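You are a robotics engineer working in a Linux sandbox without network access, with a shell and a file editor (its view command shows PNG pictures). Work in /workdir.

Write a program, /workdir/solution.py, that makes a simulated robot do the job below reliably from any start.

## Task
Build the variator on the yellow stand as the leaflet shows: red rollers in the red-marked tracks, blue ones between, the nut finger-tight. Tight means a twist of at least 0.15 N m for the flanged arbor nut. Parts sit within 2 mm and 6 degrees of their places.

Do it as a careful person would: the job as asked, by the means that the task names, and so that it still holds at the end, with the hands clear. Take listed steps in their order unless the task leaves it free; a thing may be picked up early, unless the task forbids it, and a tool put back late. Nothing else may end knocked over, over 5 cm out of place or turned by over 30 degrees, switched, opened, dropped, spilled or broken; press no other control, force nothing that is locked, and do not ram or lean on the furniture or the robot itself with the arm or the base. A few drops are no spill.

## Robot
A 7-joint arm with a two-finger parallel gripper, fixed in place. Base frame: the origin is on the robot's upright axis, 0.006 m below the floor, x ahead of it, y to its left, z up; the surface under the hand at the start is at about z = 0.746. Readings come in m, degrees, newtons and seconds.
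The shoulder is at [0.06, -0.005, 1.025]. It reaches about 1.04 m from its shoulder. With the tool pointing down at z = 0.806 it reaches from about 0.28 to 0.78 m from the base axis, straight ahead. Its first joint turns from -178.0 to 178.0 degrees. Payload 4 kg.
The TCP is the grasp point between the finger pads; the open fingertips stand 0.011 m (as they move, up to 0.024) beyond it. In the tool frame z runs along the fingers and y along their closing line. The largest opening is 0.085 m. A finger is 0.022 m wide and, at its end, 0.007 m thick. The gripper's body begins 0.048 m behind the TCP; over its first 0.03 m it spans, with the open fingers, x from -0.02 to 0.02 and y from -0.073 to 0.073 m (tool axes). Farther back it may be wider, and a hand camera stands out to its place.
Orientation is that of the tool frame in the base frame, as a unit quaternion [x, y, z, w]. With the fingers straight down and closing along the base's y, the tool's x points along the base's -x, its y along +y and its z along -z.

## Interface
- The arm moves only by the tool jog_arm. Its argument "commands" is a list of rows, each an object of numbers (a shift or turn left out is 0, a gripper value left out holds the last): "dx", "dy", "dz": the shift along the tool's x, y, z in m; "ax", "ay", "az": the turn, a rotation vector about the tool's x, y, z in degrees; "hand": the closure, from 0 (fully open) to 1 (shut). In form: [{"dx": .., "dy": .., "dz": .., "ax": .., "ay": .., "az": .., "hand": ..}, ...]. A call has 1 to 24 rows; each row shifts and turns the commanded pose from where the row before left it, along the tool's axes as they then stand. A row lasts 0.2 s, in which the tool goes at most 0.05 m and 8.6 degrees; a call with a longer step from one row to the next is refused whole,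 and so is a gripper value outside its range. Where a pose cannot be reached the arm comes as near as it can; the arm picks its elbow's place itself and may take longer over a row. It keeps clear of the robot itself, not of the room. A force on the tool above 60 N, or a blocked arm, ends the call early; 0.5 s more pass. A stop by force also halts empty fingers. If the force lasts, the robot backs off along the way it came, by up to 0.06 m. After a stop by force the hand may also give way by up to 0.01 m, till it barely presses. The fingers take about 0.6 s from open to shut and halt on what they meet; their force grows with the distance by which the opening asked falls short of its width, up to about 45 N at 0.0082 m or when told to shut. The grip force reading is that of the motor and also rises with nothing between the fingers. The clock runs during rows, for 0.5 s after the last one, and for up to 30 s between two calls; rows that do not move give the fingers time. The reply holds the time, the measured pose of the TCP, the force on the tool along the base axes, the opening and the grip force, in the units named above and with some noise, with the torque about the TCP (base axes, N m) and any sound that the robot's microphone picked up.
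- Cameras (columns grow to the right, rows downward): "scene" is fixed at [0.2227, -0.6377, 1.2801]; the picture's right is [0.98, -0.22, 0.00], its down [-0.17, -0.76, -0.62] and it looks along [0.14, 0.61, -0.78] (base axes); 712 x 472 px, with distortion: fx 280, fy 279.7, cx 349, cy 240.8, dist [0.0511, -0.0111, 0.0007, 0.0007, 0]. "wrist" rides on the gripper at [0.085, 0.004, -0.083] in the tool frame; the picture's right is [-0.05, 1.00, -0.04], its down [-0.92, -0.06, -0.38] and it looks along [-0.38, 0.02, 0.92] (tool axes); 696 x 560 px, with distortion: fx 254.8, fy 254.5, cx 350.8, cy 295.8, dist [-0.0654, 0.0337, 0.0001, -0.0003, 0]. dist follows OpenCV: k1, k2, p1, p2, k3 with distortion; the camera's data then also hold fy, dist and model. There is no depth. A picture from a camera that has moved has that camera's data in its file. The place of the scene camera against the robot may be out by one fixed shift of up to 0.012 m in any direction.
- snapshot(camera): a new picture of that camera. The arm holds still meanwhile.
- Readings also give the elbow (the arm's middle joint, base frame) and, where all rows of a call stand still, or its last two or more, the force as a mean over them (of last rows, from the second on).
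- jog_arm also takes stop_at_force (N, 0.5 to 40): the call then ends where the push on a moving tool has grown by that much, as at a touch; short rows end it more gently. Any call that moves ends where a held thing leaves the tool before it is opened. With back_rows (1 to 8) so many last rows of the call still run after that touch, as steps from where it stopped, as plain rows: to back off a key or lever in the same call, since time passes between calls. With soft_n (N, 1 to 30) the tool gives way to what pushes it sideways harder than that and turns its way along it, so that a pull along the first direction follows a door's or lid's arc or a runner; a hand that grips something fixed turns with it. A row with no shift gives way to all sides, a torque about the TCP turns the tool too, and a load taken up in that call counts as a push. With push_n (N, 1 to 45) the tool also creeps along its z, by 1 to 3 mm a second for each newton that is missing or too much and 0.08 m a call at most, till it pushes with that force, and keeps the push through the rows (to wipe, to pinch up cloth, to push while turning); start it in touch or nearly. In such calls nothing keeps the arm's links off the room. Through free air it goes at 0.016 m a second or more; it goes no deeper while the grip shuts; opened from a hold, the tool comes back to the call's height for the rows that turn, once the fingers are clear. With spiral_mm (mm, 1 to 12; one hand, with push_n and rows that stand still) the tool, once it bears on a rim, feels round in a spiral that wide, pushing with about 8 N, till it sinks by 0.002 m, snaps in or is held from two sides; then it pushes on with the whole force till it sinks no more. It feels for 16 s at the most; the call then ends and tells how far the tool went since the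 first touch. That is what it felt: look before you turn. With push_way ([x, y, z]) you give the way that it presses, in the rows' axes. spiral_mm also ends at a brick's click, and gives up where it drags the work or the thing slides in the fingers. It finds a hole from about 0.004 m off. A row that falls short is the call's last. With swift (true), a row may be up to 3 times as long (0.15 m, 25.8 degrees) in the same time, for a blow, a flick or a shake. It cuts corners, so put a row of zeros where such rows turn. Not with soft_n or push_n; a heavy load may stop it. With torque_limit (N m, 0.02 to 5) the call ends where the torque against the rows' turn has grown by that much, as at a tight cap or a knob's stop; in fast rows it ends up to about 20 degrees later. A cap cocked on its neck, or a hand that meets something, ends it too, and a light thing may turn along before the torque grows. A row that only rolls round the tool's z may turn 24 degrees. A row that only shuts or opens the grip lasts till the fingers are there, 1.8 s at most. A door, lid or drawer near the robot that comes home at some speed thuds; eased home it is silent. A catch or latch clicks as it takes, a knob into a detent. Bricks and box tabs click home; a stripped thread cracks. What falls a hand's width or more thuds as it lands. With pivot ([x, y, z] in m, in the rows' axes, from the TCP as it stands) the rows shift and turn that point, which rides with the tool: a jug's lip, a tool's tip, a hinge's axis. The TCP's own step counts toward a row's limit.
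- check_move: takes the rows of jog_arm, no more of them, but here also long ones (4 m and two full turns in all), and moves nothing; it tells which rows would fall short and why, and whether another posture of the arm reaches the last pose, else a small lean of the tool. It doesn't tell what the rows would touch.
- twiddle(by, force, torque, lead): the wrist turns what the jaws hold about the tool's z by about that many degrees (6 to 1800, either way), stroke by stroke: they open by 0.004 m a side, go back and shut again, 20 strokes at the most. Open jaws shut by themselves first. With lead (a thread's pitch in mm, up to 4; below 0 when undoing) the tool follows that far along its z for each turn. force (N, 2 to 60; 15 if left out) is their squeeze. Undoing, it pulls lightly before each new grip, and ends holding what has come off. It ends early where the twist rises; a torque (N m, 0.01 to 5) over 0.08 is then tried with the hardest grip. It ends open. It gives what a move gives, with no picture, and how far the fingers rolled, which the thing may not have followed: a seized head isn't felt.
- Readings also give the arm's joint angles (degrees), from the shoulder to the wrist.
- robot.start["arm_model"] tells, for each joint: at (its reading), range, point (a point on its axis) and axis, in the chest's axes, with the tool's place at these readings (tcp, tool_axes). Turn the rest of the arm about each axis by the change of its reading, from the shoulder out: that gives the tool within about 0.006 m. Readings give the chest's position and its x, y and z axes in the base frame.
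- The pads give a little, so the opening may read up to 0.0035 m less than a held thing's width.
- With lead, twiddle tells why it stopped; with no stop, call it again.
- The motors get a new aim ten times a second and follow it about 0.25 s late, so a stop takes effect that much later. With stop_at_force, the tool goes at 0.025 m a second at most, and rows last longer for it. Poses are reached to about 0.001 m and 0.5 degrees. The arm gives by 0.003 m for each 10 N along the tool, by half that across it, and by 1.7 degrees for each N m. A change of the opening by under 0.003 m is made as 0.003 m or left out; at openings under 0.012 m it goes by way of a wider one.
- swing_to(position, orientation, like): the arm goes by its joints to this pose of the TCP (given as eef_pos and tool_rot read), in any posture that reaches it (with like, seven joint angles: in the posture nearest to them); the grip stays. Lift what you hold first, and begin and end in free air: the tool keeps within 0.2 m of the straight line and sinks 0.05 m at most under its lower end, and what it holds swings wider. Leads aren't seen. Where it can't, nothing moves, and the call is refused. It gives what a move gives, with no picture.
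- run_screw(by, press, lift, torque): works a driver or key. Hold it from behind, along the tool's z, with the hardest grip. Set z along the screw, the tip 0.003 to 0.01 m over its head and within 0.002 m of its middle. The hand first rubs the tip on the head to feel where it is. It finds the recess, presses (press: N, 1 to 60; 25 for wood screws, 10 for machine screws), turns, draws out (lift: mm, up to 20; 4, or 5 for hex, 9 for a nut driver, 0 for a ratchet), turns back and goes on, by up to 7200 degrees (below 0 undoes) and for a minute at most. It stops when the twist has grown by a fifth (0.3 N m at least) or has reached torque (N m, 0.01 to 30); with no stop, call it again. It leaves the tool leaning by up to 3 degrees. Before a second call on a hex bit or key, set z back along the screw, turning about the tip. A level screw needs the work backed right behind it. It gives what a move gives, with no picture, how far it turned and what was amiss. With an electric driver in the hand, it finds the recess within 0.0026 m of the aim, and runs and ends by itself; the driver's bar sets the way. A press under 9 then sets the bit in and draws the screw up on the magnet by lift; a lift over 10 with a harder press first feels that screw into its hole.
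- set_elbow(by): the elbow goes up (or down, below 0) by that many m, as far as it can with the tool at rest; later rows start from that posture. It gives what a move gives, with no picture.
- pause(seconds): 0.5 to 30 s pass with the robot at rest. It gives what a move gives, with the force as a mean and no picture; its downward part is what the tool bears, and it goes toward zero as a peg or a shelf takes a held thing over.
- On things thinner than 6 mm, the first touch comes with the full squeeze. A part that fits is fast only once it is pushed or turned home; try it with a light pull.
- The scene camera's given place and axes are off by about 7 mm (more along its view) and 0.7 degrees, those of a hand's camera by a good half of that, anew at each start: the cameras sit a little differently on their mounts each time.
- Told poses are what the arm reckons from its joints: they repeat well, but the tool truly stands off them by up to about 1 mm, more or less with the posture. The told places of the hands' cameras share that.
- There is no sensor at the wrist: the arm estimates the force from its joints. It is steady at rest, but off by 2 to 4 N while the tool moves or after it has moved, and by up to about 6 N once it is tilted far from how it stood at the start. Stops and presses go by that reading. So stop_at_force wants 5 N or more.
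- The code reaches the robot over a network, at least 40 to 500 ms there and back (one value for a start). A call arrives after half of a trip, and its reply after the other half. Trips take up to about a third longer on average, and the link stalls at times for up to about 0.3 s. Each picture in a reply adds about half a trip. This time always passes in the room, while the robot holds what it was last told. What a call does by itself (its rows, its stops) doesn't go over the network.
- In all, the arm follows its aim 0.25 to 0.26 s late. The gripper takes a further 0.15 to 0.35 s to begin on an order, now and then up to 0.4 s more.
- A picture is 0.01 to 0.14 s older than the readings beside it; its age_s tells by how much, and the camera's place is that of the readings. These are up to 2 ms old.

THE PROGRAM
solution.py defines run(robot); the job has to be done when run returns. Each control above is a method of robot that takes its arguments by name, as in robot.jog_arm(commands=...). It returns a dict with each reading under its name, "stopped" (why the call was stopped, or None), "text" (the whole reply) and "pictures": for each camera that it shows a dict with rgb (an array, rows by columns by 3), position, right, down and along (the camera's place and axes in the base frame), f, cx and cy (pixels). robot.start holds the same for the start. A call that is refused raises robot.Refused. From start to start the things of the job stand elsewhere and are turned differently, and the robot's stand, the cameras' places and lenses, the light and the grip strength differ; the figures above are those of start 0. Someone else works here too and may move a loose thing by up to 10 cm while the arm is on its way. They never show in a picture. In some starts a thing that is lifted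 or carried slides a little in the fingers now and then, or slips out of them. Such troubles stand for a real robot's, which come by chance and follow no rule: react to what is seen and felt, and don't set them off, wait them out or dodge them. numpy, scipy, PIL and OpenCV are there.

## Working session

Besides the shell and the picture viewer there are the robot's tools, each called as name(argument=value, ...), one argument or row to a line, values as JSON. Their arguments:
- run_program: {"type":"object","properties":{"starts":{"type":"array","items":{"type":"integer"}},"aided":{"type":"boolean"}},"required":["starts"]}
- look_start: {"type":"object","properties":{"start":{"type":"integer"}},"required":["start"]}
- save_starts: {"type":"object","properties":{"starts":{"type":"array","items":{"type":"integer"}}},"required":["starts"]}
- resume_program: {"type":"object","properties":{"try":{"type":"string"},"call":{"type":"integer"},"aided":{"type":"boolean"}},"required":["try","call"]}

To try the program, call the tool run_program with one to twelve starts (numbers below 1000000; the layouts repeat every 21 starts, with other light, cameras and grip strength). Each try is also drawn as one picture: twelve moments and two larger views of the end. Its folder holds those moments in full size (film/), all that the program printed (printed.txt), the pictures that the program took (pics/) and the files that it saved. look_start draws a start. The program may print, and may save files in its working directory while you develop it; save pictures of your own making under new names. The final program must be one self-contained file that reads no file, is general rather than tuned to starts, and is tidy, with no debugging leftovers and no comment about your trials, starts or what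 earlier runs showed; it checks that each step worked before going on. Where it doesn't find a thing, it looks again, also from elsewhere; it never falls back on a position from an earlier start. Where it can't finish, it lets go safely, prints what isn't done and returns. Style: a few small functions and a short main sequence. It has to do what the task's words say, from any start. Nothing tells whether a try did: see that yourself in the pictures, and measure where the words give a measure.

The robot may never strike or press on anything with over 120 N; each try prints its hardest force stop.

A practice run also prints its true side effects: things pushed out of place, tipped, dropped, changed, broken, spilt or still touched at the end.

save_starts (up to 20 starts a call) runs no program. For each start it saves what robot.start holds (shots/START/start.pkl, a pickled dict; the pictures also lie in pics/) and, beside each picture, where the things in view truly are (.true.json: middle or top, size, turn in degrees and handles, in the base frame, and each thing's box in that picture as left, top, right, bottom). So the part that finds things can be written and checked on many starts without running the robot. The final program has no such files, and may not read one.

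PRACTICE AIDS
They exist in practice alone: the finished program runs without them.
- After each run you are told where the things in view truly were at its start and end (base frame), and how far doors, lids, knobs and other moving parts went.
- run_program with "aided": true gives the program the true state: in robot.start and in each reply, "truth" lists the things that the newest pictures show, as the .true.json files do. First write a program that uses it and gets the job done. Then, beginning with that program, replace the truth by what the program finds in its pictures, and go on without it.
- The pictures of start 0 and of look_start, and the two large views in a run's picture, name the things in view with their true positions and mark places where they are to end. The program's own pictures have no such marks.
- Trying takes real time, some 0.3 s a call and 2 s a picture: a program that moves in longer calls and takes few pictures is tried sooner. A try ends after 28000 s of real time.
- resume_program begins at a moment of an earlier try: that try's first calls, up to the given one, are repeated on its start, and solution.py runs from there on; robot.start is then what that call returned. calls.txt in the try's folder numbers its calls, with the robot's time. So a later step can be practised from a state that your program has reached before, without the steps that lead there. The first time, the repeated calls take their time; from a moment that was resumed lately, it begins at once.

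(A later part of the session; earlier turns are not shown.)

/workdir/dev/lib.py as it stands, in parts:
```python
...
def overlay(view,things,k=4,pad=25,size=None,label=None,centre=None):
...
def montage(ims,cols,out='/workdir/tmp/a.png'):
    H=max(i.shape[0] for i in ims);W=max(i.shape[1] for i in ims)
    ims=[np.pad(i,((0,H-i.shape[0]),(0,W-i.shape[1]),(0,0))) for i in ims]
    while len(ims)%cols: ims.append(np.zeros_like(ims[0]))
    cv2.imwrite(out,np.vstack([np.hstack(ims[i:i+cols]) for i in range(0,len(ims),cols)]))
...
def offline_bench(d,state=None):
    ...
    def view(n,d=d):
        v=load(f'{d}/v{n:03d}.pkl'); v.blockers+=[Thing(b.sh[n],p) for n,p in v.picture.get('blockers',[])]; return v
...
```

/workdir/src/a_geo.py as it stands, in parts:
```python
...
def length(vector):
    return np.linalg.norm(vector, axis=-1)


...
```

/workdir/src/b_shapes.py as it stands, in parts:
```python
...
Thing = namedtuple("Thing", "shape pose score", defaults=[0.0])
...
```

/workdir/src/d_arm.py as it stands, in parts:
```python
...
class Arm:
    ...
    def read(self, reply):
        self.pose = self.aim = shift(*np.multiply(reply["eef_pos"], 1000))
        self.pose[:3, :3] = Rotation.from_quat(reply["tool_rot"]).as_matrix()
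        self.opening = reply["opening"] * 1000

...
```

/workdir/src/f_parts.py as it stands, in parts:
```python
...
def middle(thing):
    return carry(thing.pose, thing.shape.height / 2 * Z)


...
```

```bash
cd /workdir && cat dev/log.py dev/mk.py dev/lg; cat dev/lib.py
```

```text
# ---- development logging
import pickle as _pk, traceback as _tb, time as _time
np.set_printoptions(precision=2,suppress=True,linewidth=200)
_LOG=open('log.txt','w')
_N=[0,None]
def log(*a): print(f'[{_N[0]}]',*a,file=_LOG,flush=True)
def fmt(T,ref=None):
    if ref is not None: T=np.linalg.inv(ref)@T
    ax=T[:3,2]*np.sign(T[2,2]+1e-9)
    return f"{T[:3,3].round(1)} lean{lean(ax)[:2].round(1)} yaw{heading(T[:3,0]):.1f}"
def dif(a,b,frame=np.eye(4)): return ' '.join(str((x@frame[:3,:3]).round(1)) for x in difference(a,b))
_NAMES=dict(finned='finned',shim='brass',boss='long',movable='movable',red='red',blue='blue',ramp='notched',slide='slide',collar='short',washer='arbor w',nut='flanged')
def vs_truth(thing,frame=np.eye(4)):
    T=[t for t in _N[1].seen if t['name'].startswith(_NAMES[thing.shape.kind.name.split()[0]])]
    if not T: return ''
    t=min(T,key=lambda t:length(np.array(t['centre'])*1000-middle(thing)))
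    return f"truth{((np.array(t['centre'])*1000-middle(thing))@frame[:3,:3]).round(1)} t{t['tilt']}"
class Spy:
    def __init__(s,r): s.r=r; s.start=r.start; s.Refused=r.Refused; s.seen=[]; _N[1]=s
    def __getattr__(s,name):
        def call(**k):
            try: rep=getattr(s.r,name)(**k)
            except s.Refused as e: log('REFUSED',name,e); raise
            _N[0]+=1; s.last=rep
            if name!='snapshot':
                o={a:b for a,b in k.items() if a not in('commands','position','orientation','like')}
                known=('time','eef_pos','tool_rot','contact_force','moment','opening','finger_force','joint','elbow','chest','mean force')
                extra=[l for l in rep['text'].split('\n') if not l.startswith(known)]
                log('   ',name,len(k.get('commands',[])),o or '',(np.array(rep['eef_pos'])*1000).round(1),'F',rep['contact_force'],'M',rep['moment'],'w',round(rep['opening']*1000,1),rep['finger_force'],'q347',[rep['joint angles'][i] for i in (2,3,6)],'t',rep['time'],'STOP' if rep['stopped'] else '')
                extra=[e for e in extra if 'by as much as was asked' not in e]
                if extra: log('TEXT',name,extra)
            else: s.seen=rep.get('truth') or []
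            return rep
        return call
def _wrap(owner,name):
    def deco(f):
        old=owner[name] if isinstance(owner,dict) else getattr(owner,name)
        def new(*a,**k): return f(old,*a,**k)
        owner.__setitem__(name,new) if isinstance(owner,dict) else setattr(owner,name,new)
    return deco
def _plain(things): return [(t.shape.kind.name if hasattr(t.shape,'kind') else None,t.pose) for t in things]
@_wrap(Eye,'look')
def _(old,self,blockers=()):
    v=old(self,blockers); v.n=_N[0]
    p=dict(v.picture,tool=v.tool,mount=self.mount,told=self.told,opening=self.arm.opening,armpose=self.arm.pose,truth=self.arm.robot.seen,blockers=_plain(blockers))
    p['rgb']=cv2.imencode('.png',p['rgb'])[1]
    _pk.dump(p,open(f'v{_N[0]:03d}.pkl','wb'))
    return v
@_wrap(globals(),'survey')
def _(old,eye):
    s,views=old(eye); log('cal',np.r_[difference(eye.mount,eye.told)],fmt(s.pose),'k',round(s.shape.size,3),round(s.score,2))
    _pk.dump((eye.told,eye.mount,s.pose,s.shape.size,{},[v.n for v in views]),open('cal.pkl','wb')); return s,views
@_wrap(Bench,'look_for')
def _(old,self,*a,**k):
    n=len(self.loose); t=_time.time(); r=old(self,*a,**k); log('look_for',f'{_time.time()-t:.0f}s',' '.join(f'{t.shape.kind.name[:4]} {t.score:.2f}'+(' '+fmt(t.pose) if n else '') for t in self.loose[n:]),len(self.loose)-n); return r
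@_wrap(Bench,'choose_grasp')
def _(old,self,thing):
    t=_time.time(); g=old(self,thing); out=self.arm.outward(middle(thing))
    log(' grasp',thing.shape.kind.name,f'{thing.score:.2f}',(middle(thing)-self.foot*Z).round(1),f'r{length((middle(thing)-self.arm.shoulder)[:2]):.0f} t{length(lean(thing.pose[:3,2])):.0f}',vs_truth(thing,g.tool) if length(self.arm.pose[:3,3]-g.tool[:3,3])<40 else '',f'| tilt {np.degrees(np.arcsin(g.tool[2,0])):.0f} yaw {wrapped(heading(g.tool[:,0])-heading(out)):.0f} w {g.width:.1f}',f'{_time.time()-t:.0f}s'); return g
@_wrap(Bench,'register')
def _(old,self,views):
    b=list(self.built); old(self,views); f=self.face
    log(' register',difference(self.built[0].pose,b[0].pose)[0].round(1),*(['face',dif(self.built[f].pose,b[f].pose),f'{self.built[f].score:.2f} spin {wrapped(heading(self.built[f].pose[:,0])-heading(b[0].pose[:,0]),120):.1f}'] if f else []))
@_wrap(Fitter,'check_hold')
def _(old,self,view):
    h=self.held; r=old(self,view); t=Thing(h.shape,view.tool@self.held.pose); log(' hold',(middle(self.held)-middle(h)).round(1),difference(self.held.pose,h.pose)[1].round(1),f'{likeness(t,[view]):.2f}',vs_truth(t,view.tool)); return r
@_wrap(Fitter,'insert')
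def _(old,self,tool):
    n=_N[0]; feel=self.arm.feel; L=[]
    def f(*a,**k): r=feel(*a,**k); L.append(round(float(r)-2,1)); return r
    self.arm.feel=f
    try: r=old(self,tool)
    finally: del self.arm.feel; log(' insert',L)
    return r
@_wrap(globals(),'best_spin')
def _(old,*a,**k):
    _N[1].spun=old(*a,**k); return _N[1].spun
@_wrap(Fitter,'release')
def _(old,self,tool):
    seat=Thing(self.held.shape,tool@self.held.pose); r=old(self,tool); t=_N[1].spun
    log(' release' if r else ' RELEASE FAILED',(middle(t)-middle(seat)).round(1),f'{t.score:.2f}',vs_truth(seat)); return r
for _n in ('pick','approach','line_up'):
    @_wrap(Fitter,_n)
    def _(old,self,*a):
        r=old(self,*a)
        if r is None or r is False: log(' NO',old.__name__,self.arm.opening)
        return r
for _n in ('lay_down','seek'):
    @_wrap(Fitter,_n)
    def _(old,self,*a):
        log(' '+old.__name__.upper()); return old(self,*a)
@_wrap(Fitter,'attempt')
def _(old,self,part):
    b=self.bench; log('ATTEMPT',part.kind.name)
    _pk.dump(dict(n=_N[0],told=self.eye.told,mount=self.eye.mount,foot=b.foot,size=b.size,leaflet=b.leaflet,built=_plain(b.built),loose=_plain(b.loose),bumps=b.bumps,face=b.face,red_track=b.red_track),open(f'state{_N[0]:03d}.pkl','wb'))
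    try: return old(self,part)
    except Trouble as e: log(' TROUBLE',e); raise
@_wrap(Bench,'__init__')
def _(old,self,eye):
    if not RESUME: return old(self,eye)
    d=_pk.loads(RESUME); _N[0]+=d['n']; eye.told,eye.mount=d['told'],d['mount']; self.__dict__.update(d)
    self.arm,self.wrist=eye.arm,Shape(WRIST); self.parts=[Part(k,self.size) for k in KINDS]
    sh={p.kind.name:p for p in self.parts}; sh[None]=Shape(STAND,self.size)
    self.built,self.loose=([Thing(sh[n],p,1) for n,p in L] for L in (self.built,self.loose)); self.views=[eye.look()]
@_wrap(Fitter,'install')
def _(old,self,part):
    if sum(t.shape is part for t in self.bench.built)<part.kind.count: old(self,part)
@_wrap(globals(),'run')
def _(old,robot):
    try: old(Spy(robot))
    except Exception: log(_tb.format_exc()); raise
    log('END',f'cpu {_time.process_time():.0f}')
import sys,glob
# mk.py [state.pkl] : development build (logging; resumes from a state).  mk.py final : the clean program
s=''.join(open(f).read() for f in sorted(glob.glob('/workdir/src/*.py')))
if sys.argv[1:]!=['final']:
    s+=open('/workdir/dev/log.py').read()
    s+='RESUME=%r\n'%(open(sys.argv[1],'rb').read() if len(sys.argv)>1 and sys.argv[1]!='-' else None)
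    for f in sys.argv[2:]: s+=open(f).read()
compile(s,'solution.py','exec')
open('/workdir/solution.py','w').write(s)
#!/bin/bash
grep -v '^\[[0-9]*\]     ' runs/$1*/log.txt | tr -s ' '
import glob,pickle,sys,time
for f in sorted(glob.glob('/workdir/src/*.py')): exec(compile(open(f).read(),f,'exec'))
np.set_printoptions(precision=2,suppress=True,linewidth=200)
def old(f):
    p=pickle.load(open(f,'rb')); T=shift(*p['tcp']*1000); T[:3,:3]=p['R']; return p,T
def overlay(view,things,k=4,pad=25,size=None,label=None,centre=None):
    if not isinstance(things,list): things=[things]
    px=[view.trace(t,view.visible_edges(t))[0] for t in things]
    a=view.pixels(carry(things[0].pose,things[0].shape.points))
    c=(a.min(0)+a.max(0))/2; r=min(300,(a.max(0)-a.min(0)).max()/2+pad)
    if size: k=size/(2*r)
    n=int(round(2*r*k))
    M=np.array([[k,0,-(c[0]-r)*k],[0,k,-(c[1]-r)*k]])
    im=cv2.warpAffine(view.rgb,M,(n,n),flags=cv2.INTER_CUBIC).clip(0,255).astype(np.uint8)[:,:,::-1].copy()
    for p,col in zip(px,[(0,255,0),(255,0,255),(0,255,255),(255,255,0)]*9):
        for q in p@M[:,:2].T+M[:,2]: cv2.circle(im,(int(q[0]*16),int(q[1]*16)),14,col,-1,cv2.LINE_AA,4)
    if label: cv2.putText(im,label,(3,14),0,.45,(0,0,255),1)
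    return im
def montage(ims,cols,out='/workdir/tmp/a.png'):
    H=max(i.shape[0] for i in ims);W=max(i.shape[1] for i in ims)
    ims=[np.pad(i,((0,H-i.shape[0]),(0,W-i.shape[1]),(0,0))) for i in ims]
    while len(ims)%cols: ims.append(np.zeros_like(ims[0]))
    cv2.imwrite(out,np.vstack([np.hstack(ims[i:i+cols]) for i in range(0,len(ims),cols)]))
def load(f,mount=None):
    p=pickle.load(open(f,'rb'))
    if p['rgb'].ndim!=3: p['rgb']=cv2.imdecode(p['rgb'],1)
    v=View(p,p['tool']@(p['mount'] if mount is None else mount),[Thing(hand(round(p['opening'])),p['tool'])]); v.tool=p['tool']; v.n=int(f[-7:-4]); return v
def dataset(d):
    c=pickle.load(open(d+'/cal.pkl','rb')); told,mount,pose,k,truth=c[:5]
    ns=c[5] if len(c)>5 else range(3,26,2)
    return Thing(Shape(STAND,k),pose),[load(f'{d}/v{n:03d}.pkl',mount) for n in ns],list(truth.values())
def fmt(T,ref=None):
    if ref is not None: T=np.linalg.inv(ref)@T
    return f"{T[:3,3].round(1)} lean{lean(T[:3,2]*np.sign(T[2,2]+1e-9))[:2].round(1)} yaw{heading(T[:3,0]):.1f}"
def offline_bench(d,state=None):
    class R: start=pickle.load(open('/workdir/shots/0/start.pkl','rb'))
    stand,V,T=dataset(d); b=Bench.__new__(Bench); b.arm=Arm(R); b.wrist=Shape(WRIST); b.views=V; b.size=stand.shape.size
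    b.parts=[Part(k,b.size) for k in KINDS]; b.sh={p.kind.name:p for p in b.parts}; b.sh[None]=stand.shape
    if state is None:
        b.foot=stand.pose[:3,3]; b.leaflet=find_leaflet(V,b.foot,b.arm.outward(b.foot)); b.built=[stand]; b.loose=[]; b.bumps=[]; b.face=b.red_track=None; b.T=T
    else:
        b.__dict__.update(pickle.load(open(state if isinstance(state,str) else f'{d}/state{state:03d}.pkl','rb')))
        b.built,b.loose=([Thing(b.sh[n],p,1) for n,p in L] for L in (b.built,b.loose))
    def view(n,d=d):
        v=load(f'{d}/v{n:03d}.pkl'); v.blockers+=[Thing(b.sh[n],p) for n,p in v.picture.get('blockers',[])]; return v
    b.view=view
    return b
```

```bash
cd /workdir && python3 dev/mk.py
```

```text
(no output)
```

run_program(
  starts=[0,2,3],
  aided=true,
)

```text
start 0: the program crashed; ended at 35 s after 11 calls; force stops 0; side effects: none; picture: runs/017_start0/film.png
truly, at the start (base frame, m): finned drive face middle [0.611, -0.162, 0.768], turned -175.0 degrees; brass shim middle [0.211, -0.428, 0.764], turned 21.0 degrees; long sliding boss middle [0.407, -0.141, 0.773], turned 40.0 degrees; movable drive face middle [0.461, -0.207, 0.773], turned -179.0 degrees; red weight roller middle [0.345, -0.541, 0.764], turned -105.0 degrees; blue weight roller middle [0.272, -0.587, 0.763], turned -134.0 degrees; red weight roller middle [0.308, -0.576, 0.763], turned 38.0 degrees; blue weight roller middle [0.268, -0.54, 0.763], turned -131.0 degrees; red weight roller middle [0.314, -0.509, 0.763], turned -40.0 degrees; blue weight roller middle [0.27, -0.493, 0.763], turned 38.0 degrees; notched ramp plate middle [0.52, -0.064, 0.77], turned -29.0 degrees; slide guide middle [0.091, -0.489, 0.753], turned 83.0 degrees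; slide guide middle [0.205, -0.504, 0.761], turned 156.0 degrees; slide guide middle [0.229, -0.562, 0.761], turned 139.0 degrees; short spacer collar middle [0.185, -0.462, 0.76], turned 17.0 degrees; arbor washer middle [0.124, -0.529, 0.764], turned -117.0 degrees
truly, at the end (base frame, m): finned drive face middle [0.611, -0.162, 0.768], turned -175.0 degrees; brass shim middle [0.211, -0.428, 0.764], turned 21.0 degrees; long sliding boss middle [0.407, -0.141, 0.773], turned 40.0 degrees; movable drive face middle [0.461, -0.207, 0.773], turned -179.0 degrees; red weight roller middle [0.345, -0.541, 0.764], turned -105.0 degrees; blue weight roller middle [0.272, -0.587, 0.763], turned -134.0 degrees; red weight roller middle [0.308, -0.576, 0.763], turned 38.0 degrees; blue weight roller middle [0.268, -0.54, 0.763], turned -131.0 degrees; red weight roller middle [0.314, -0.509, 0.763], turned -40.0 degrees; blue weight roller middle [0.27, -0.493, 0.763], turned 38.0 degrees; notched ramp plate middle [0.52, -0.064, 0.77], turned -29.0 degrees; slide guide middle [0.091, -0.489, 0.753], turned 83.0 degrees; slide guide middle [0.205, -0.504, 0.761], turned 156.0 degrees; slide guide middle [0.229, -0.562, 0.761], turned 139.0 degrees; short spacer collar middle [0.185, -0.462, 0.76], turned 17.0 degrees; arbor washer middle [0.124, -0.529, 0.764], turned -117.0 degrees
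Traceback (most recent call last):
  File "solution.py", line 1140, in new
    def new(*a,**k): return f(old,*a,**k)
                            ~^^^^^^^^^^^^
  File "solution.py", line 1212, in _
    try: old(Spy(robot))
         ~~~^^^^^^^^^^^^
  File "solution.py", line 1093, in run
    fitter = Fitter(robot)
  File "solution.py", line 898, in __init__
    self.bench = Bench(self.eye)
                 ~~~~~^^^^^^^^^^
  File "solution.py", line 1140, in new
    def new(*a,**k): return f(old,*a,**k)
                            ~^^^^^^^^^^^^
  File "solution.py", line 1202, in _
    if not RESUME: return old(self,eye)
                          ~~~^^^^^^^^^^
  File "solution.py", line 765, in __init__
    stand, self.views = survey(eye)
                        ~~~~~~^^^^^
  File "solution.py", line 1140, in new
    def new(*a,**k): return f(old,*a,**k)
                            ~^^^^^^^^^^^^
  File "solution.py", line 1153, in _
    s,views=old(eye); log('cal',np.r_[difference(eye.mount,eye.told)],fmt(s.pose),'k',round(s.shape.size,3),round(s.score,2))
            ~~~^^^^^
  File "solution.py", line 589, in survey
    stand = eye.calibrate(stand, views, (14, 12, 10, 8, 6, 5, 4, 3, 2))
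  File "solution.py", line 549, in calibrate
    strips = [(mean, Thing(Shape(FINGER_STRIPS), np.eye(4)))] * fingers
                           ~~~~~^^^^^^^^^^^^^^^
  File "solution.py", line 142, in __init__
    self.body = np.random.default_rng(0).choice(np.argwhere(self.solid), 40) * self.cell + self.origin
                ~~~~~~~~~~~~~~~~~~~~~~~~~~~~~~~^^^^^^^^^^^^^^^^^^^^^^^^^^^^^
  File "numpy/random/_generator.pyx", line 869, in numpy.random._generator.Generator.choice
ValueError: a cannot be empty unless no samples are taken

start 2: the program crashed; ended at 39 s after 11 calls; force stops 0; side effects: none; picture: runs/017_start2/film.png
truly, at the start (base frame, m): finned drive face middle [0.788, -0.136, 0.755], turned -102.0 degrees; brass shim middle [0.174, -0.446, 0.759], turned 29.0 degrees; long sliding boss middle [0.445, -0.222, 0.769], turned -133.0 degrees; movable drive face middle [0.539, -0.302, 0.769], turned -45.0 degrees; red weight roller middle [0.304, -0.563, 0.758], turned -133.0 degrees; blue weight roller middle [0.233, -0.639, 0.758], turned -140.0 degrees; red weight roller middle [0.244, -0.604, 0.758], turned -167.0 degrees; blue weight roller middle [0.214, -0.707, 0.758], turned -73.0 degrees; red weight roller middle [0.234, -0.487, 0.758], turned 174.0 degrees; blue weight roller middle [0.16, -0.555, 0.758], turned 23.0 degrees; notched ramp plate middle [0.568, -0.141, 0.766], turned -156.0 degrees; slide guide middle [0.255, -0.552, 0.756], turned 171.0 degrees; slide guide middle [0.188, -0.576, 0.756], turned 117.0 degrees; slide guide middle [0.291, -0.519, 0.756], turned -53.0 degrees; short spacer collar middle [0.103, -0.484, 0.755], turned 101.0 degrees; arbor washer middle [0.079, -0.546, 0.759], turned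 -134.0 degrees
truly, at the end (base frame, m): finned drive face middle [0.788, -0.136, 0.755], turned -102.0 degrees; brass shim middle [0.174, -0.446, 0.759], turned 29.0 degrees; long sliding boss middle [0.445, -0.222, 0.769], turned -133.0 degrees; movable drive face middle [0.539, -0.302, 0.769], turned -45.0 degrees; red weight roller middle [0.304, -0.563, 0.758], turned -133.0 degrees; blue weight roller middle [0.233, -0.639, 0.758], turned -140.0 degrees; red weight roller middle [0.244, -0.604, 0.758], turned -167.0 degrees; blue weight roller middle [0.214, -0.707, 0.758], turned -73.0 degrees; red weight roller middle [0.234, -0.487, 0.758], turned 174.0 degrees; blue weight roller middle [0.16, -0.555, 0.758], turned 23.0 degrees; notched ramp plate middle [0.568, -0.141, 0.766], turned -156.0 degrees; slide guide middle [0.255, -0.552, 0.756], turned 171.0 degrees; slide guide middle [0.188, -0.576, 0.756], turned 117.0 degrees; slide guide middle [0.291, -0.519, 0.756], turned -53.0 degrees; short spacer collar middle [0.103, -0.484, 0.755], turned 101.0 degrees; arbor washer middle [0.079, -0.546, 0.759], turned -134.0 degrees
Traceback (most recent call last):
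  File "solution.py", line 1140, in new
    def new(*a,**k): return f(old,*a,**k)
                            ~^^^^^^^^^^^^
  File "solution.py", line 1212, in _
    try: old(Spy(robot))
         ~~~^^^^^^^^^^^^
  File "solution.py", line 1093, in run
    fitter = Fitter(robot)
  File "solution.py", line 898, in __init__
    self.bench = Bench(self.eye)
                 ~~~~~^^^^^^^^^^
  File "solution.py", line 1140, in new
    def new(*a,**k): return f(old,*a,**k)
                            ~^^^^^^^^^^^^
  File "solution.py", line 1202, in _
    if not RESUME: return old(self,eye)
                          ~~~^^^^^^^^^^
  File "solution.py", line 765, in __init__
    stand, self.views = survey(eye)
                        ~~~~~~^^^^^
  File "solution.py", line 1140, in new
    def new(*a,**k): return f(old,*a,**k)
                            ~^^^^^^^^^^^^
  File "solution.py", line 1153, in _
    s,views=old(eye); log('cal',np.r_[difference(eye.mount,eye.told)],fmt(s.pose),'k',round(s.shape.size,3),round(s.score,2))
            ~~~^^^^^
  File "solution.py", line 589, in survey
    stand = eye.calibrate(stand, views, (14, 12, 10, 8, 6, 5, 4, 3, 2))
  File "solution.py", line 549, in calibrate
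    strips = [(mean, Thing(Shape(FINGER_STRIPS), np.eye(4)))] * fingers
                           ~~~~~^^^^^^^^^^^^^^^
  File "solution.py", line 142, in __init__
    self.body = np.random.default_rng(0).choice(np.argwhere(self.solid), 40) * self.cell + self.origin
                ~~~~~~~~~~~~~~~~~~~~~~~~~~~~~~~^^^^^^^^^^^^^^^^^^^^^^^^^^^^^
  File "numpy/random/_generator.pyx", line 869, in numpy.random._generator.Generator.choice
ValueError: a cannot be empty unless no samples are taken

start 3: the program crashed; ended at 38 s after 11 calls; force stops 0; side effects: none; picture: runs/017_start3/film.png
truly, at the start (base frame, m): finned drive face middle [0.672, -0.317, 0.773], turned -104.0 degrees; brass shim middle [0.15, -0.546, 0.768], turned -135.0 degrees; long sliding boss middle [0.455, -0.255, 0.778], turned 113.0 degrees; movable drive face middle [0.562, -0.395, 0.778], turned -126.0 degrees; red weight roller middle [0.304, -0.632, 0.768], turned 60.0 degrees; blue weight roller middle [0.174, -0.611, 0.768], turned -99.0 degrees; red weight roller middle [0.267, -0.641, 0.768], turned 90.0 degrees; blue weight roller middle [0.237, -0.576, 0.768], turned 150.0 degrees; red weight roller middle [0.28, -0.591, 0.768], turned 116.0 degrees; blue weight roller middle [0.243, -0.678, 0.768], turned -23.0 degrees; notched ramp plate middle [0.587, -0.209, 0.775], turned -153.0 degrees; slide guide middle [0.305, -0.671, 0.766], turned -133.0 degrees; slide guide middle [0.278, -0.726, 0.766], turned 151.0 degrees; slide guide middle [0.231, -0.628, 0.766], turned 36.0 degrees; short spacer collar middle [0.244, -0.537, 0.756], turned 32.0 degrees; arbor washer middle [0.081, -0.665, 0.769], turned 41.0 degrees
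truly, at the end (base frame, m): finned drive face middle [0.672, -0.317, 0.773], turned -104.0 degrees; brass shim middle [0.15, -0.546, 0.768], turned -135.0 degrees; long sliding boss middle [0.455, -0.255, 0.778], turned 113.0 degrees; movable drive face middle [0.562, -0.395, 0.778], turned -126.0 degrees; red weight roller middle [0.304, -0.632, 0.768], turned 60.0 degrees; blue weight roller middle [0.174, -0.611, 0.768], turned -99.0 degrees; red weight roller middle [0.267, -0.641, 0.768], turned 90.0 degrees; blue weight roller middle [0.237, -0.576, 0.768], turned 150.0 degrees; red weight roller middle [0.28, -0.591, 0.768], turned 116.0 degrees; blue weight roller middle [0.243, -0.678, 0.768], turned -23.0 degrees; notched ramp plate middle [0.587, -0.209, 0.775], turned -153.0 degrees; slide guide middle [0.305, -0.671, 0.766], turned -133.0 degrees; slide guide middle [0.278, -0.726, 0.766], turned 151.0 degrees; slide guide middle [0.231, -0.628, 0.766], turned 36.0 degrees; short spacer collar middle [0.244, -0.537, 0.756], turned 32.0 degrees; arbor washer middle [0.081, -0.665, 0.769], turned 41.0 degrees
Traceback (most recent call last):
  File "solution.py", line 1140, in new
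    def new(*a,**k): return f(old,*a,**k)
                            ~^^^^^^^^^^^^
  File "solution.py", line 1212, in _
    try: old(Spy(robot))
         ~~~^^^^^^^^^^^^
  File "solution.py", line 1093, in run
    fitter = Fitter(robot)
  File "solution.py", line 898, in __init__
    self.bench = Bench(self.eye)
                 ~~~~~^^^^^^^^^^
  File "solution.py", line 1140, in new
    def new(*a,**k): return f(old,*a,**k)
                            ~^^^^^^^^^^^^
  File "solution.py", line 1202, in _
    if not RESUME: return old(self,eye)
                          ~~~^^^^^^^^^^
  File "solution.py", line 765, in __init__
    stand, self.views = survey(eye)
                        ~~~~~~^^^^^
  File "solution.py", line 1140, in new
    def new(*a,**k): return f(old,*a,**k)
                            ~^^^^^^^^^^^^
  File "solution.py", line 1153, in _
    s,views=old(eye); log('cal',np.r_[difference(eye.mount,eye.told)],fmt(s.pose),'k',round(s.shape.size,3),round(s.score,2))
            ~~~^^^^^
  File "solution.py", line 589, in survey
    stand = eye.calibrate(stand, views, (14, 12, 10, 8, 6, 5, 4, 3, 2))
  File "solution.py", line 549, in calibrate
    strips = [(mean, Thing(Shape(FINGER_STRIPS), np.eye(4)))] * fingers
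                           ~~~~~^^^^^^^^^^^^^^^
  File "solution.py", line 142, in __init__
    self.body = np.random.default_rng(0).choice(np.argwhere(self.solid), 40) * self.cell + self.origin
                ~~~~~~~~~~~~~~~~~~~~~~~~~~~~~~~^^^^^^^^^^^^^^^^^^^^^^^^^^^^^
  File "numpy/random/_generator.pyx", line 869, in numpy.random._generator.Generator.choice
ValueError: a cannot be empty unless no samples are taken
```

```bash
cd /workdir && python3 - <<'E'
import re
p='src/b_shapes.py'; s=open(p).read()
s=s.replace("        self.body = np.random.default_rng(0).choice(np.argwhere(self.solid), 40) * self.cell + self.origin\n",
"        inside = np.argwhere(self.solid == self.solid.max()) * self.cell + self.origin\n        self.body = np.random.default_rng(0).choice(inside, 40)\n")
open(p,'w').write(s)
E
python3 dev/mk.py
```

```text
(no output)
```

run_program(
  starts=[0],
  aided=true,
)

```text
start 0: the program ran to its end; ended at 1023 s after 720 calls; force stops 0; side effects: none; picture: runs/018_start0/film.png
truly, at the start (base frame, m): finned drive face middle [0.611, -0.162, 0.768], turned -175.0 degrees; brass shim middle [0.211, -0.428, 0.764], turned 21.0 degrees; long sliding boss middle [0.407, -0.141, 0.773], turned 40.0 degrees; movable drive face middle [0.461, -0.207, 0.773], turned -179.0 degrees; red weight roller middle [0.345, -0.541, 0.764], turned -105.0 degrees; blue weight roller middle [0.272, -0.587, 0.763], turned -134.0 degrees; red weight roller middle [0.308, -0.576, 0.763], turned 38.0 degrees; blue weight roller middle [0.268, -0.54, 0.763], turned -131.0 degrees; red weight roller middle [0.314, -0.509, 0.763], turned -40.0 degrees; blue weight roller middle [0.27, -0.493, 0.763], turned 38.0 degrees; notched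 ramp plate middle [0.52, -0.064, 0.77], turned -29.0 degrees; slide guide middle [0.091, -0.489, 0.753], turned 83.0 degrees; slide guide middle [0.205, -0.504, 0.761], turned 156.0 degrees; slide guide middle [0.229, -0.562, 0.761], turned 139.0 degrees; short spacer collar middle [0.185, -0.462, 0.76], turned 17.0 degrees; arbor washer middle [0.124, -0.529, 0.764], turned -117.0 degrees
truly, at the end (base frame, m): finned drive face middle [0.361, -0.366, 0.782], turned 148.0 degrees; long sliding boss middle [0.361, -0.367, 0.816], turned 10.0 degrees; movable drive face middle [0.361, -0.367, 0.816], turned 108.0 degrees; red weight roller middle [0.257, -0.307, 0.754], turned -60.0 degrees; blue weight roller middle [0.272, -0.586, 0.763], turned -134.0 degrees; red weight roller middle [0.308, -0.575, 0.763], turned 38.0 degrees; blue weight roller middle [0.268, -0.54, 0.763], turned -131.0 degrees; red weight roller middle [0.342, -0.35, 0.814], turned -43.0 degrees; blue weight roller middle [0.27, -0.493, 0.763], turned 38.0 degrees; notched ramp plate middle [0.52, -0.064, 0.77], turned -29.0 degrees; slide guide middle [0.091, -0.489, 0.753], turned 83.0 degrees; slide guide middle [0.205, -0.504, 0.761], turned 156.0 degrees; slide guide middle [0.229, -0.562, 0.761], turned 139.0 degrees; short spacer collar middle [0.185, -0.462, 0.76], turned 17.0 degrees; arbor washer middle [0.124, -0.529, 0.764], turned -117.0 degrees; flanged arbor nut middle [0.2, -0.583, 0.761], turned 126.0 degrees
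Stopped: it could not be found, taken or seated. Not fitted: red roller, red roller, red roller, blue roller, blue roller, blue roller, ramp plate, slide guide, slide guide, slide guide, collar, washer, nut.
```

```bash
cd /workdir; dev/lg 018
```

```text
[27] cal [-0.86 -1.28 3.4 0.18 -0.17 0.27] [ 360.4 -366. 745.5] lean[0. 0.] yaw-132.3 k 0.961 1.04
[27] look_for 85s mova 1.06 finn 1.01 ramp 0.99 shim 1.06 coll 1.07 wash 1.06 boss 1.04 slid 1.03 red 1.00 blue 0.98 nut 0.94 blue 0.94 blue 0.93 red 0.88 slid 0.87 slid 0.87 red 0.84 17
[27] ATTEMPT finned face
[27] grasp finned face 1.01 [ 610.4 -162.1 22.4] r574 t0 | tilt 0 yaw 2 w 29.2 0s
[34] grasp finned face 1.02 [ 610.5 -162.1 23.2] r574 t0 truth[ 0.5 -0.2 0.7] t0 | tilt -0 yaw 1 w 29.2 0s
[43] register [-0.1 0.1 0.2]
[43] hold [ 0.1 -0. -0.1] [ 0.1 -0.5 0. ] 0.93 truth[ 0.1 -0.3 0.3] t0
[47] insert [1.2]
[53] release [ 0.1 -0.3 0.6] 0.85 truth[ 0.7 -0.1 -0. ] t0
[53] ATTEMPT shim
[53] grasp shim 1.06 [ 210.9 -428.3 18.5] r454 t0 | tilt -0 yaw 2 w 30.8 0s
[61] grasp shim 0.97 [ 210.7 -428.1 18.5] r454 t0 truth[ 0. -0.3 -0. ] t0 | tilt 0 yaw 1 w 30.8 0s
[70] register [ 0.1 -0.1 -0.1]
[70] hold [-0.1 -0.1 0.1] [ 0.1 0.9 -0. ] 0.93 truth[ 0.8 -0.6 -0.4] t0
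[73] insert [0.3]
[79] release [-0.7 0.6 0.1] 0.83 truth[-0.4 0. 0.6] t0
[79] ATTEMPT boss
[79] grasp boss 1.04 [ 406.9 -140.6 27.3] r374 t0 | tilt 0 yaw 0 w 23.1 0s
[87] grasp boss 1.00 [ 406.6 -140.5 27.2] r374 t0 truth[ 0.6 0.3 -0.3] t0 | tilt -0 yaw 2 w 23.1 0s
[96] register [-0.2 -0.1 0.1]
[96] hold [-0.3 0. -0. ] [ 0.2 -0.6 0. ] 1.09 truth[ 1.1 -0.8 -1.2] t0
[99] insert [-0.7]
[105] release [-0.1 -0.3 0.4] 0.90 truth[ 0.8 -0.9 0.1] t0
[105] ATTEMPT movable face
[105] grasp movable face 1.06 [ 460. -207.3 27.2] r450 t0 | tilt 0 yaw 29 w 33.2 0s
[113] grasp movable face 1.14 [ 459.6 -207.3 26.9] r450 t0 truth[ 1.4 -0.3 -0.6] t0 | tilt -0 yaw 29 w 33.2 0s
[122] register [-0. 0.2 -0.3]
[122] hold [ 0.6 -0. -0.4] [0. 0. 0.2] 1.08 truth[ 0. 0. -0.5] t0
[125] insert [-0.1]
[131] release [-0.1 -0.1 -0.3] 1.04 truth[ 0.9 -0.7 0.3] t0
[131] ATTEMPT red roller
[131] grasp red roller 1.00 [ 313.8 -508.5 17. ] r568 t90 | tilt 0 yaw 24 w 13.5 0s
[139] grasp red roller 1.12 [ 313.3 -507.9 16.4] r567 t90 truth[ 1.2 0.3 -1.2] t0 | tilt 0 yaw 24 w 13.5 0s
[148] register [-0. 0. 0.1] face [-0.1 -0.3 0.3] [-0. -0. -0.] 0.99 spin -0.1
[151] insert [-0.3]
[157] RELEASE FAILED [ 2.6 -1.8 10.9] 0.87 truth[ 2.6 -1. 0.1] t19
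[157] SEEK
[165] look_for 2s 0
[181] look_for 7s 0
[181] ATTEMPT red roller
[181] grasp red roller 0.88 [ 344.9 -540.9 17.1] r611 t90 | tilt 0 yaw -43 w 13.5 0s
[188] grasp red roller 1.10 [ 344.9 -540.1 17.8] r610 t90 truth[ 0.8 -0.3 -0.7] t2 | tilt 0 yaw -43 w 13.5 0s
[197] register [-0. 0. 0.] face [0.1 1.1 0. ] [ 0. -0. -1.] 0.98 spin -1.2
[227] insert [12.1, 11.9, 12.1, 12.0, 11.9, 12.0, 12.0, 11.9, 11.7, 11.4, 11.9, 12.0, 12.2, 11.1]
[227] LAY_DOWN
[234] SEEK
[242] look_for 3s 0
[258] look_for 6s 0
[258] ATTEMPT red roller
[258] grasp red roller 0.00 [ 258.2 -307.3 8.4] r365 t90 | tilt 0 yaw -2 w 13.5 0s
[265] grasp red roller 1.16 [ 256.9 -305.8 8.5] r364 t90 truth[ 0.2 -0. -1. ] t9 | tilt 0 yaw -2 w 13.5 0s
[274] register [-0.1 0. -0.1] face [ 0.7 -0.6 -0.2] [-0. -0. 0.1] 1.00 spin -1.1
[304] insert [11.8, 11.7, 12.0, 11.9, 11.8, 11.8, 12.2, 12.0, 11.9, 11.5, 11.8, 11.9, 12.0, 11.7]
[304] LAY_DOWN
[311] SEEK
[319] look_for 2s 0
[335] look_for 7s 0
[335] ATTEMPT red roller
[335] grasp red roller 0.00 [ 301. -263.9 8.6] r357 t90 | tilt 0 yaw -12 w 13.5 0s
[342] grasp red roller 1.16 [ 303. -267.6 8.3] r361 t90 truth[ 0.9 -0.6 -1.2] t20 | tilt 5 yaw -12 w 13.5 0s
[351] register [ 0. -0.1 0.1] face [ 0.1 -0.3 0.2] [-0. -0. 0.] 0.99 spin -1.1
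[381] insert [11.6, 11.6, 11.6, 11.6, 11.3, 11.6, 11.9, 11.8, 11.5, 11.5, 11.6, 11.7, 13.8, 11.1]
[381] LAY_DOWN
[388] SEEK
[396] look_for 3s 0
[412] look_for 6s 0
[412] ATTEMPT red roller
[412] grasp red roller 0.00 [ 257.6 -307.1 7.8] r365 t90 | tilt 0 yaw -3 w 13.5 0s
[419] grasp red roller 1.16 [ 256.6 -305.8 8.7] r363 t90 truth[ 0.4 -0.3 -0.9] t15 | tilt 0 yaw -1 w 13.5 0s
[428] register [ 0. -0. 0.1] face [-0. 0.1 0.1] [-0. -0. 0.1] 1.00 spin -1.0
[458] insert [11.9, 11.9, 12.0, 12.0, 11.8, 12.2, 12.0, 12.1, 11.9, 11.7, 11.9, 12.1, 13.7, 11.7]
[458] LAY_DOWN
[465] SEEK
[473] look_for 3s 0
[489] look_for 7s 0
[489] ATTEMPT red roller
[489] grasp red roller 0.00 [ 301.1 -264.1 8.7] r357 t90 | tilt 5 yaw -13 w 13.5 0s
[496] grasp red roller 1.14 [ 302.9 -267.6 8.6] r361 t90 truth[ 0.5 0.1 -0.9] t39 | tilt 5 yaw -12 w 13.5 0s
[505] register [ 0.1 -0.1 -0. ] face [ 0.1 -0.2 -0.1] [-0. -0. -0.1] 1.00 spin -1.0
[535] insert [12.1, 11.6, 12.1, 11.8, 11.9, 12.0, 11.9, 12.1, 11.9, 11.9, 11.9, 12.0, 13.9, 11.8]
[535] LAY_DOWN
[542] SEEK
[550] look_for 3s 0
[566] look_for 7s 0
[566] ATTEMPT red roller
[566] grasp red roller 0.00 [ 257.9 -306.8 8.3] r365 t90 | tilt 0 yaw -3 w 13.5 0s
[573] grasp red roller 1.17 [ 257.6 -306.1 8. ] r364 t90 truth[ 1. 0.1 -0.5] t45 | tilt 0 yaw -2 w 13.5 0s
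[582] register [ 0. 0. -0.] face [-0. 0.2 -0. ] [-0. -0. -0.1] 1.00 spin -1.1
[612] insert [11.5, 11.4, 11.6, 11.4, 11.5, 11.5, 11.5, 11.4, 11.3, 11.3, 11.5, 11.6, 11.8, 11.3]
[612] LAY_DOWN
[619] SEEK
[627] look_for 3s 0
[643] look_for 8s 0
[643] ATTEMPT red roller
[643] grasp red roller 0.00 [ 302.5 -263.2 7.9] r358 t90 | tilt 0 yaw -13 w 13.5 0s
[650] grasp red roller 1.15 [ 302.3 -263.3 8.1] r358 t90 truth[ 0.9 -0.3 -0.4] t45 | tilt 0 yaw -12 w 13.5 0s
[659] register [ 0. -0.1 0.2] face [-0.1 -0.3 0.3] [-0. -0. 0.3] 0.99 spin -0.8
[689] insert [11.4, 11.3, 11.5, 11.3, 11.5, 11.2, 11.5, 11.4, 11.4, 11.1, 11.3, 11.4, 12.2, 11.1]
[689] LAY_DOWN
[696] SEEK
[704] look_for 3s 0
[720] look_for 7s 0
[720] END cpu 192
```

```bash
cd /workdir && grep -E '^\[1(3[1-9]|4[0-9]|5[0-9])\]' runs/018_start0/log.txt | tr -s ' ' | cut -c1-200; ls runs/018_start0 | grep -E '^v1[3-6]' | tr '\n' ' '; cat > tmp/t1.py <<'E'
exec(open('/workdir/dev/lib.py').read())
b=offline_bench('runs/018_start0',181)
V=[b.view(n) for n in (154,157)]
part=b.sh['red roller']
seats=[Thing(part,s) for s in b.seats(part)]
seat=min(seats,key=lambda s:length(middle(s)-[342,-350,814]))
print(middle(seat))
ims=[overlay(v,[b.built[b.face],seat],size=600) for v in V]
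montage(ims,2)
E
python3 tmp/t1.py
```

```text
[131] release [-0.1 -0.1 -0.3] 1.04 truth[ 0.9 -0.7 0.3] t0
[131] ATTEMPT red roller
[131] grasp red roller 1.00 [ 313.8 -508.5 17. ] r568 t90 | tilt 0 yaw 24 w 13.5 0s
[132] jog_arm 1 [ 341.5 -308.8 945.7] F [-0.8, -0.5, -0.4] M [0.04, -0.08, -0.05] w 37.7 0.1 q347 [3.6, 100.7, -23.2] t 221.7 
[133] swing_to 0 [ 266.8 -471.3 945.3] F [1.0, -0.4, 0.2] M [0.05, 0.28, -0.02] w 37.7 0.0 q347 [-0.7, 80.5, 26.6] t 225.0 
[134] jog_arm 1 [ 267. -470.6 945.8] F [-0.1, 0.9, -0.1] M [-0.15, 0.08, -0.11] w 20.4 0.0 q347 [-0.8, 80.6, 27.0] t 226.0 
[135] jog_arm 4 [ 268. -470. 839.7] F [1.0, 1.5, -0.2] M [-0.22, 0.24, 0.13] w 20.4 0.0 q347 [-0.4, 89.5, 27.2] t 227.3 
[137] jog_arm 3 [ 314.3 -507.7 830.7] F [-0.4, -0.2, -0.3] M [0.05, -0.08, -0.04] w 20.4 0.0 q347 [0.0, 77.2, 24.6] t 228.7 
[138] jog_arm 5 {'stop_at_force': 7} [ 314.4 -508.5 807.2] F [-0.3, -0.3, 0.6] M [-0.1, 0.07, 0.03] w 20.4 0.2 q347 [0.1, 78.2, 24.8] t 230.2 
[139] grasp red roller 1.12 [ 313.3 -507.9 16.4] r567 t90 truth[ 1.2 0.3 -1.2] t0 | tilt 0 yaw 24 w 13.5 0s
[140] jog_arm 1 [ 313.8 -507.9 803.3] F [0.5, -0.8, 0.4] M [-0.01, 0.13, 0.01] w 20.4 0.0 q347 [0.1, 78.6, 24.8] t 231.4 
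[141] jog_arm 7 {'stop_at_force': 7} [ 313.2 -508.4 784.9] F [0.6, -0.9, 1.0] M [0.02, 0.1, -0.02] w 20.4 0.0 q347 [0.2, 79.2, 24.4] t 233.3 
[142] jog_arm 1 [ 313.3 -508.4 785. ] F [0.5, -0.9, 1.3] M [0.0, 0.09, -0.01] w 13.7 40.8 q347 [0.2, 79.2, 24.4] t 234.5 
[143] jog_arm 3 [ 313.5 -508.4 815.4] F [0.2, 0.8, -0.6] M [-0.22, -0.02, -0.09] w 13.7 40.7 q347 [0.3, 78.0, 24.5] t 235.6 
[144] jog_arm 5 [ 313.5 -508.2 945.8] F [-0.2, -1.2, -1.4] M [0.13, 0.05, -0.02] w 13.7 40.3 q347 [0.8, 68.0, 24.6] t 237.2 
[145] swing_to 0 [ 295.6 -307.5 945.4] F [1.3, -1.0, 0.3] M [0.2, 0.26, -0.13] w 13.7 40.2 q347 [0.4, 106.1, 10.6] t 239.6 
[147] jog_arm 3 [ 339.6 -348.2 900.3] F [-0.5, -0.1, -0.8] M [-0.1, 0.01, -0.04] w 13.7 40.5 q347 [0.7, 99.2, 9.0] t 240.9 
[148] register [-0. 0. 0.1] face [-0.1 -0.3 0.3] [-0. -0. -0.] 0.99 spin -0.1
[149] jog_arm 1 [ 339.4 -348.1 900.1] F [-0.2, -0.2, -0.6] M [-0.09, 0.08, -0.01] w 13.7 40.4 q347 [0.7, 99.3, 9.0] t 242.4 
[150] jog_arm 24 {'stop_at_force': 7} [ 339. -348.3 855.1] F [-0.3, -0.1, 0.7] M [-0.11, 0.02, 0.09] w 13.7 40.4 q347 [0.8, 102.5, 9.3] t 247.7 
[151] jog_arm 7 {'stop_at_force': 7} [ 338.9 -348. 841.6] F [0.7, 0.1, 0.1] M [-0.2, 0.26, 0.04] w 13.7 40.4 q347 [0.9, 103.3, 9.3] t 249.7 
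[151] insert [-0.3]
[152] jog_arm 1 [ 339. -348.1 841.7] F [1.2, 0.0, 0.1] M [-0.18, 0.33, 0.03] w 17.3 0.0 q347 [0.9, 103.3, 9.3] t 251.1 
[153] jog_arm 3 [ 339.1 -347.5 866. ] F [-0.1, -0.5, -0.9] M [0.01, 0.02, -0.06] w 17.3 0.0 q347 [1.0, 101.9, 9.3] t 252.2 
[155] jog_arm 2 [ 339.3 -348.5 904.7] F [0.4, -0.2, 0.0] M [-0.13, 0.03, -0.07] w 17.3 0.0 q347 [1.2, 98.9, 9.3] t 253.4 
[156] jog_arm 3 [ 294.7 -306.9 914. ] F [0.2, 0.5, 0.6] M [-0.17, 0.11, -0.16] w 17.3 0.1 q347 [1.4, 109.3, 10.7] t 254.6 
[157] RELEASE FAILED [ 2.6 -1.8 10.9] 0.87 truth[ 2.6 -1. 0.1] t19
[157] SEEK
[158] jog_arm 2 [ 294.8 -307.8 946.5] F [0.5, -0.5, -0.4] M [0.06, 0.09, -0.01] w 17.3 0.1 q347 [1.6, 106.0, 10.7] t 255.7 
[159] jog_arm 1 [ 294.8 -307.8 946.1] F [0.5, -0.6, -0.5] M [0.07, 0.09, -0.04] w 84.7 0.0 q347 [1.6, 106.0, 10.7] t 257.4 
v131.pkl v136.pkl v139.pkl v146.pkl v148.pkl v154.pkl v157.pkl v161.pkl v163.pkl v165.pkl v167.pkl v169.pkl [ 339.41 -348.02  813.89]
```

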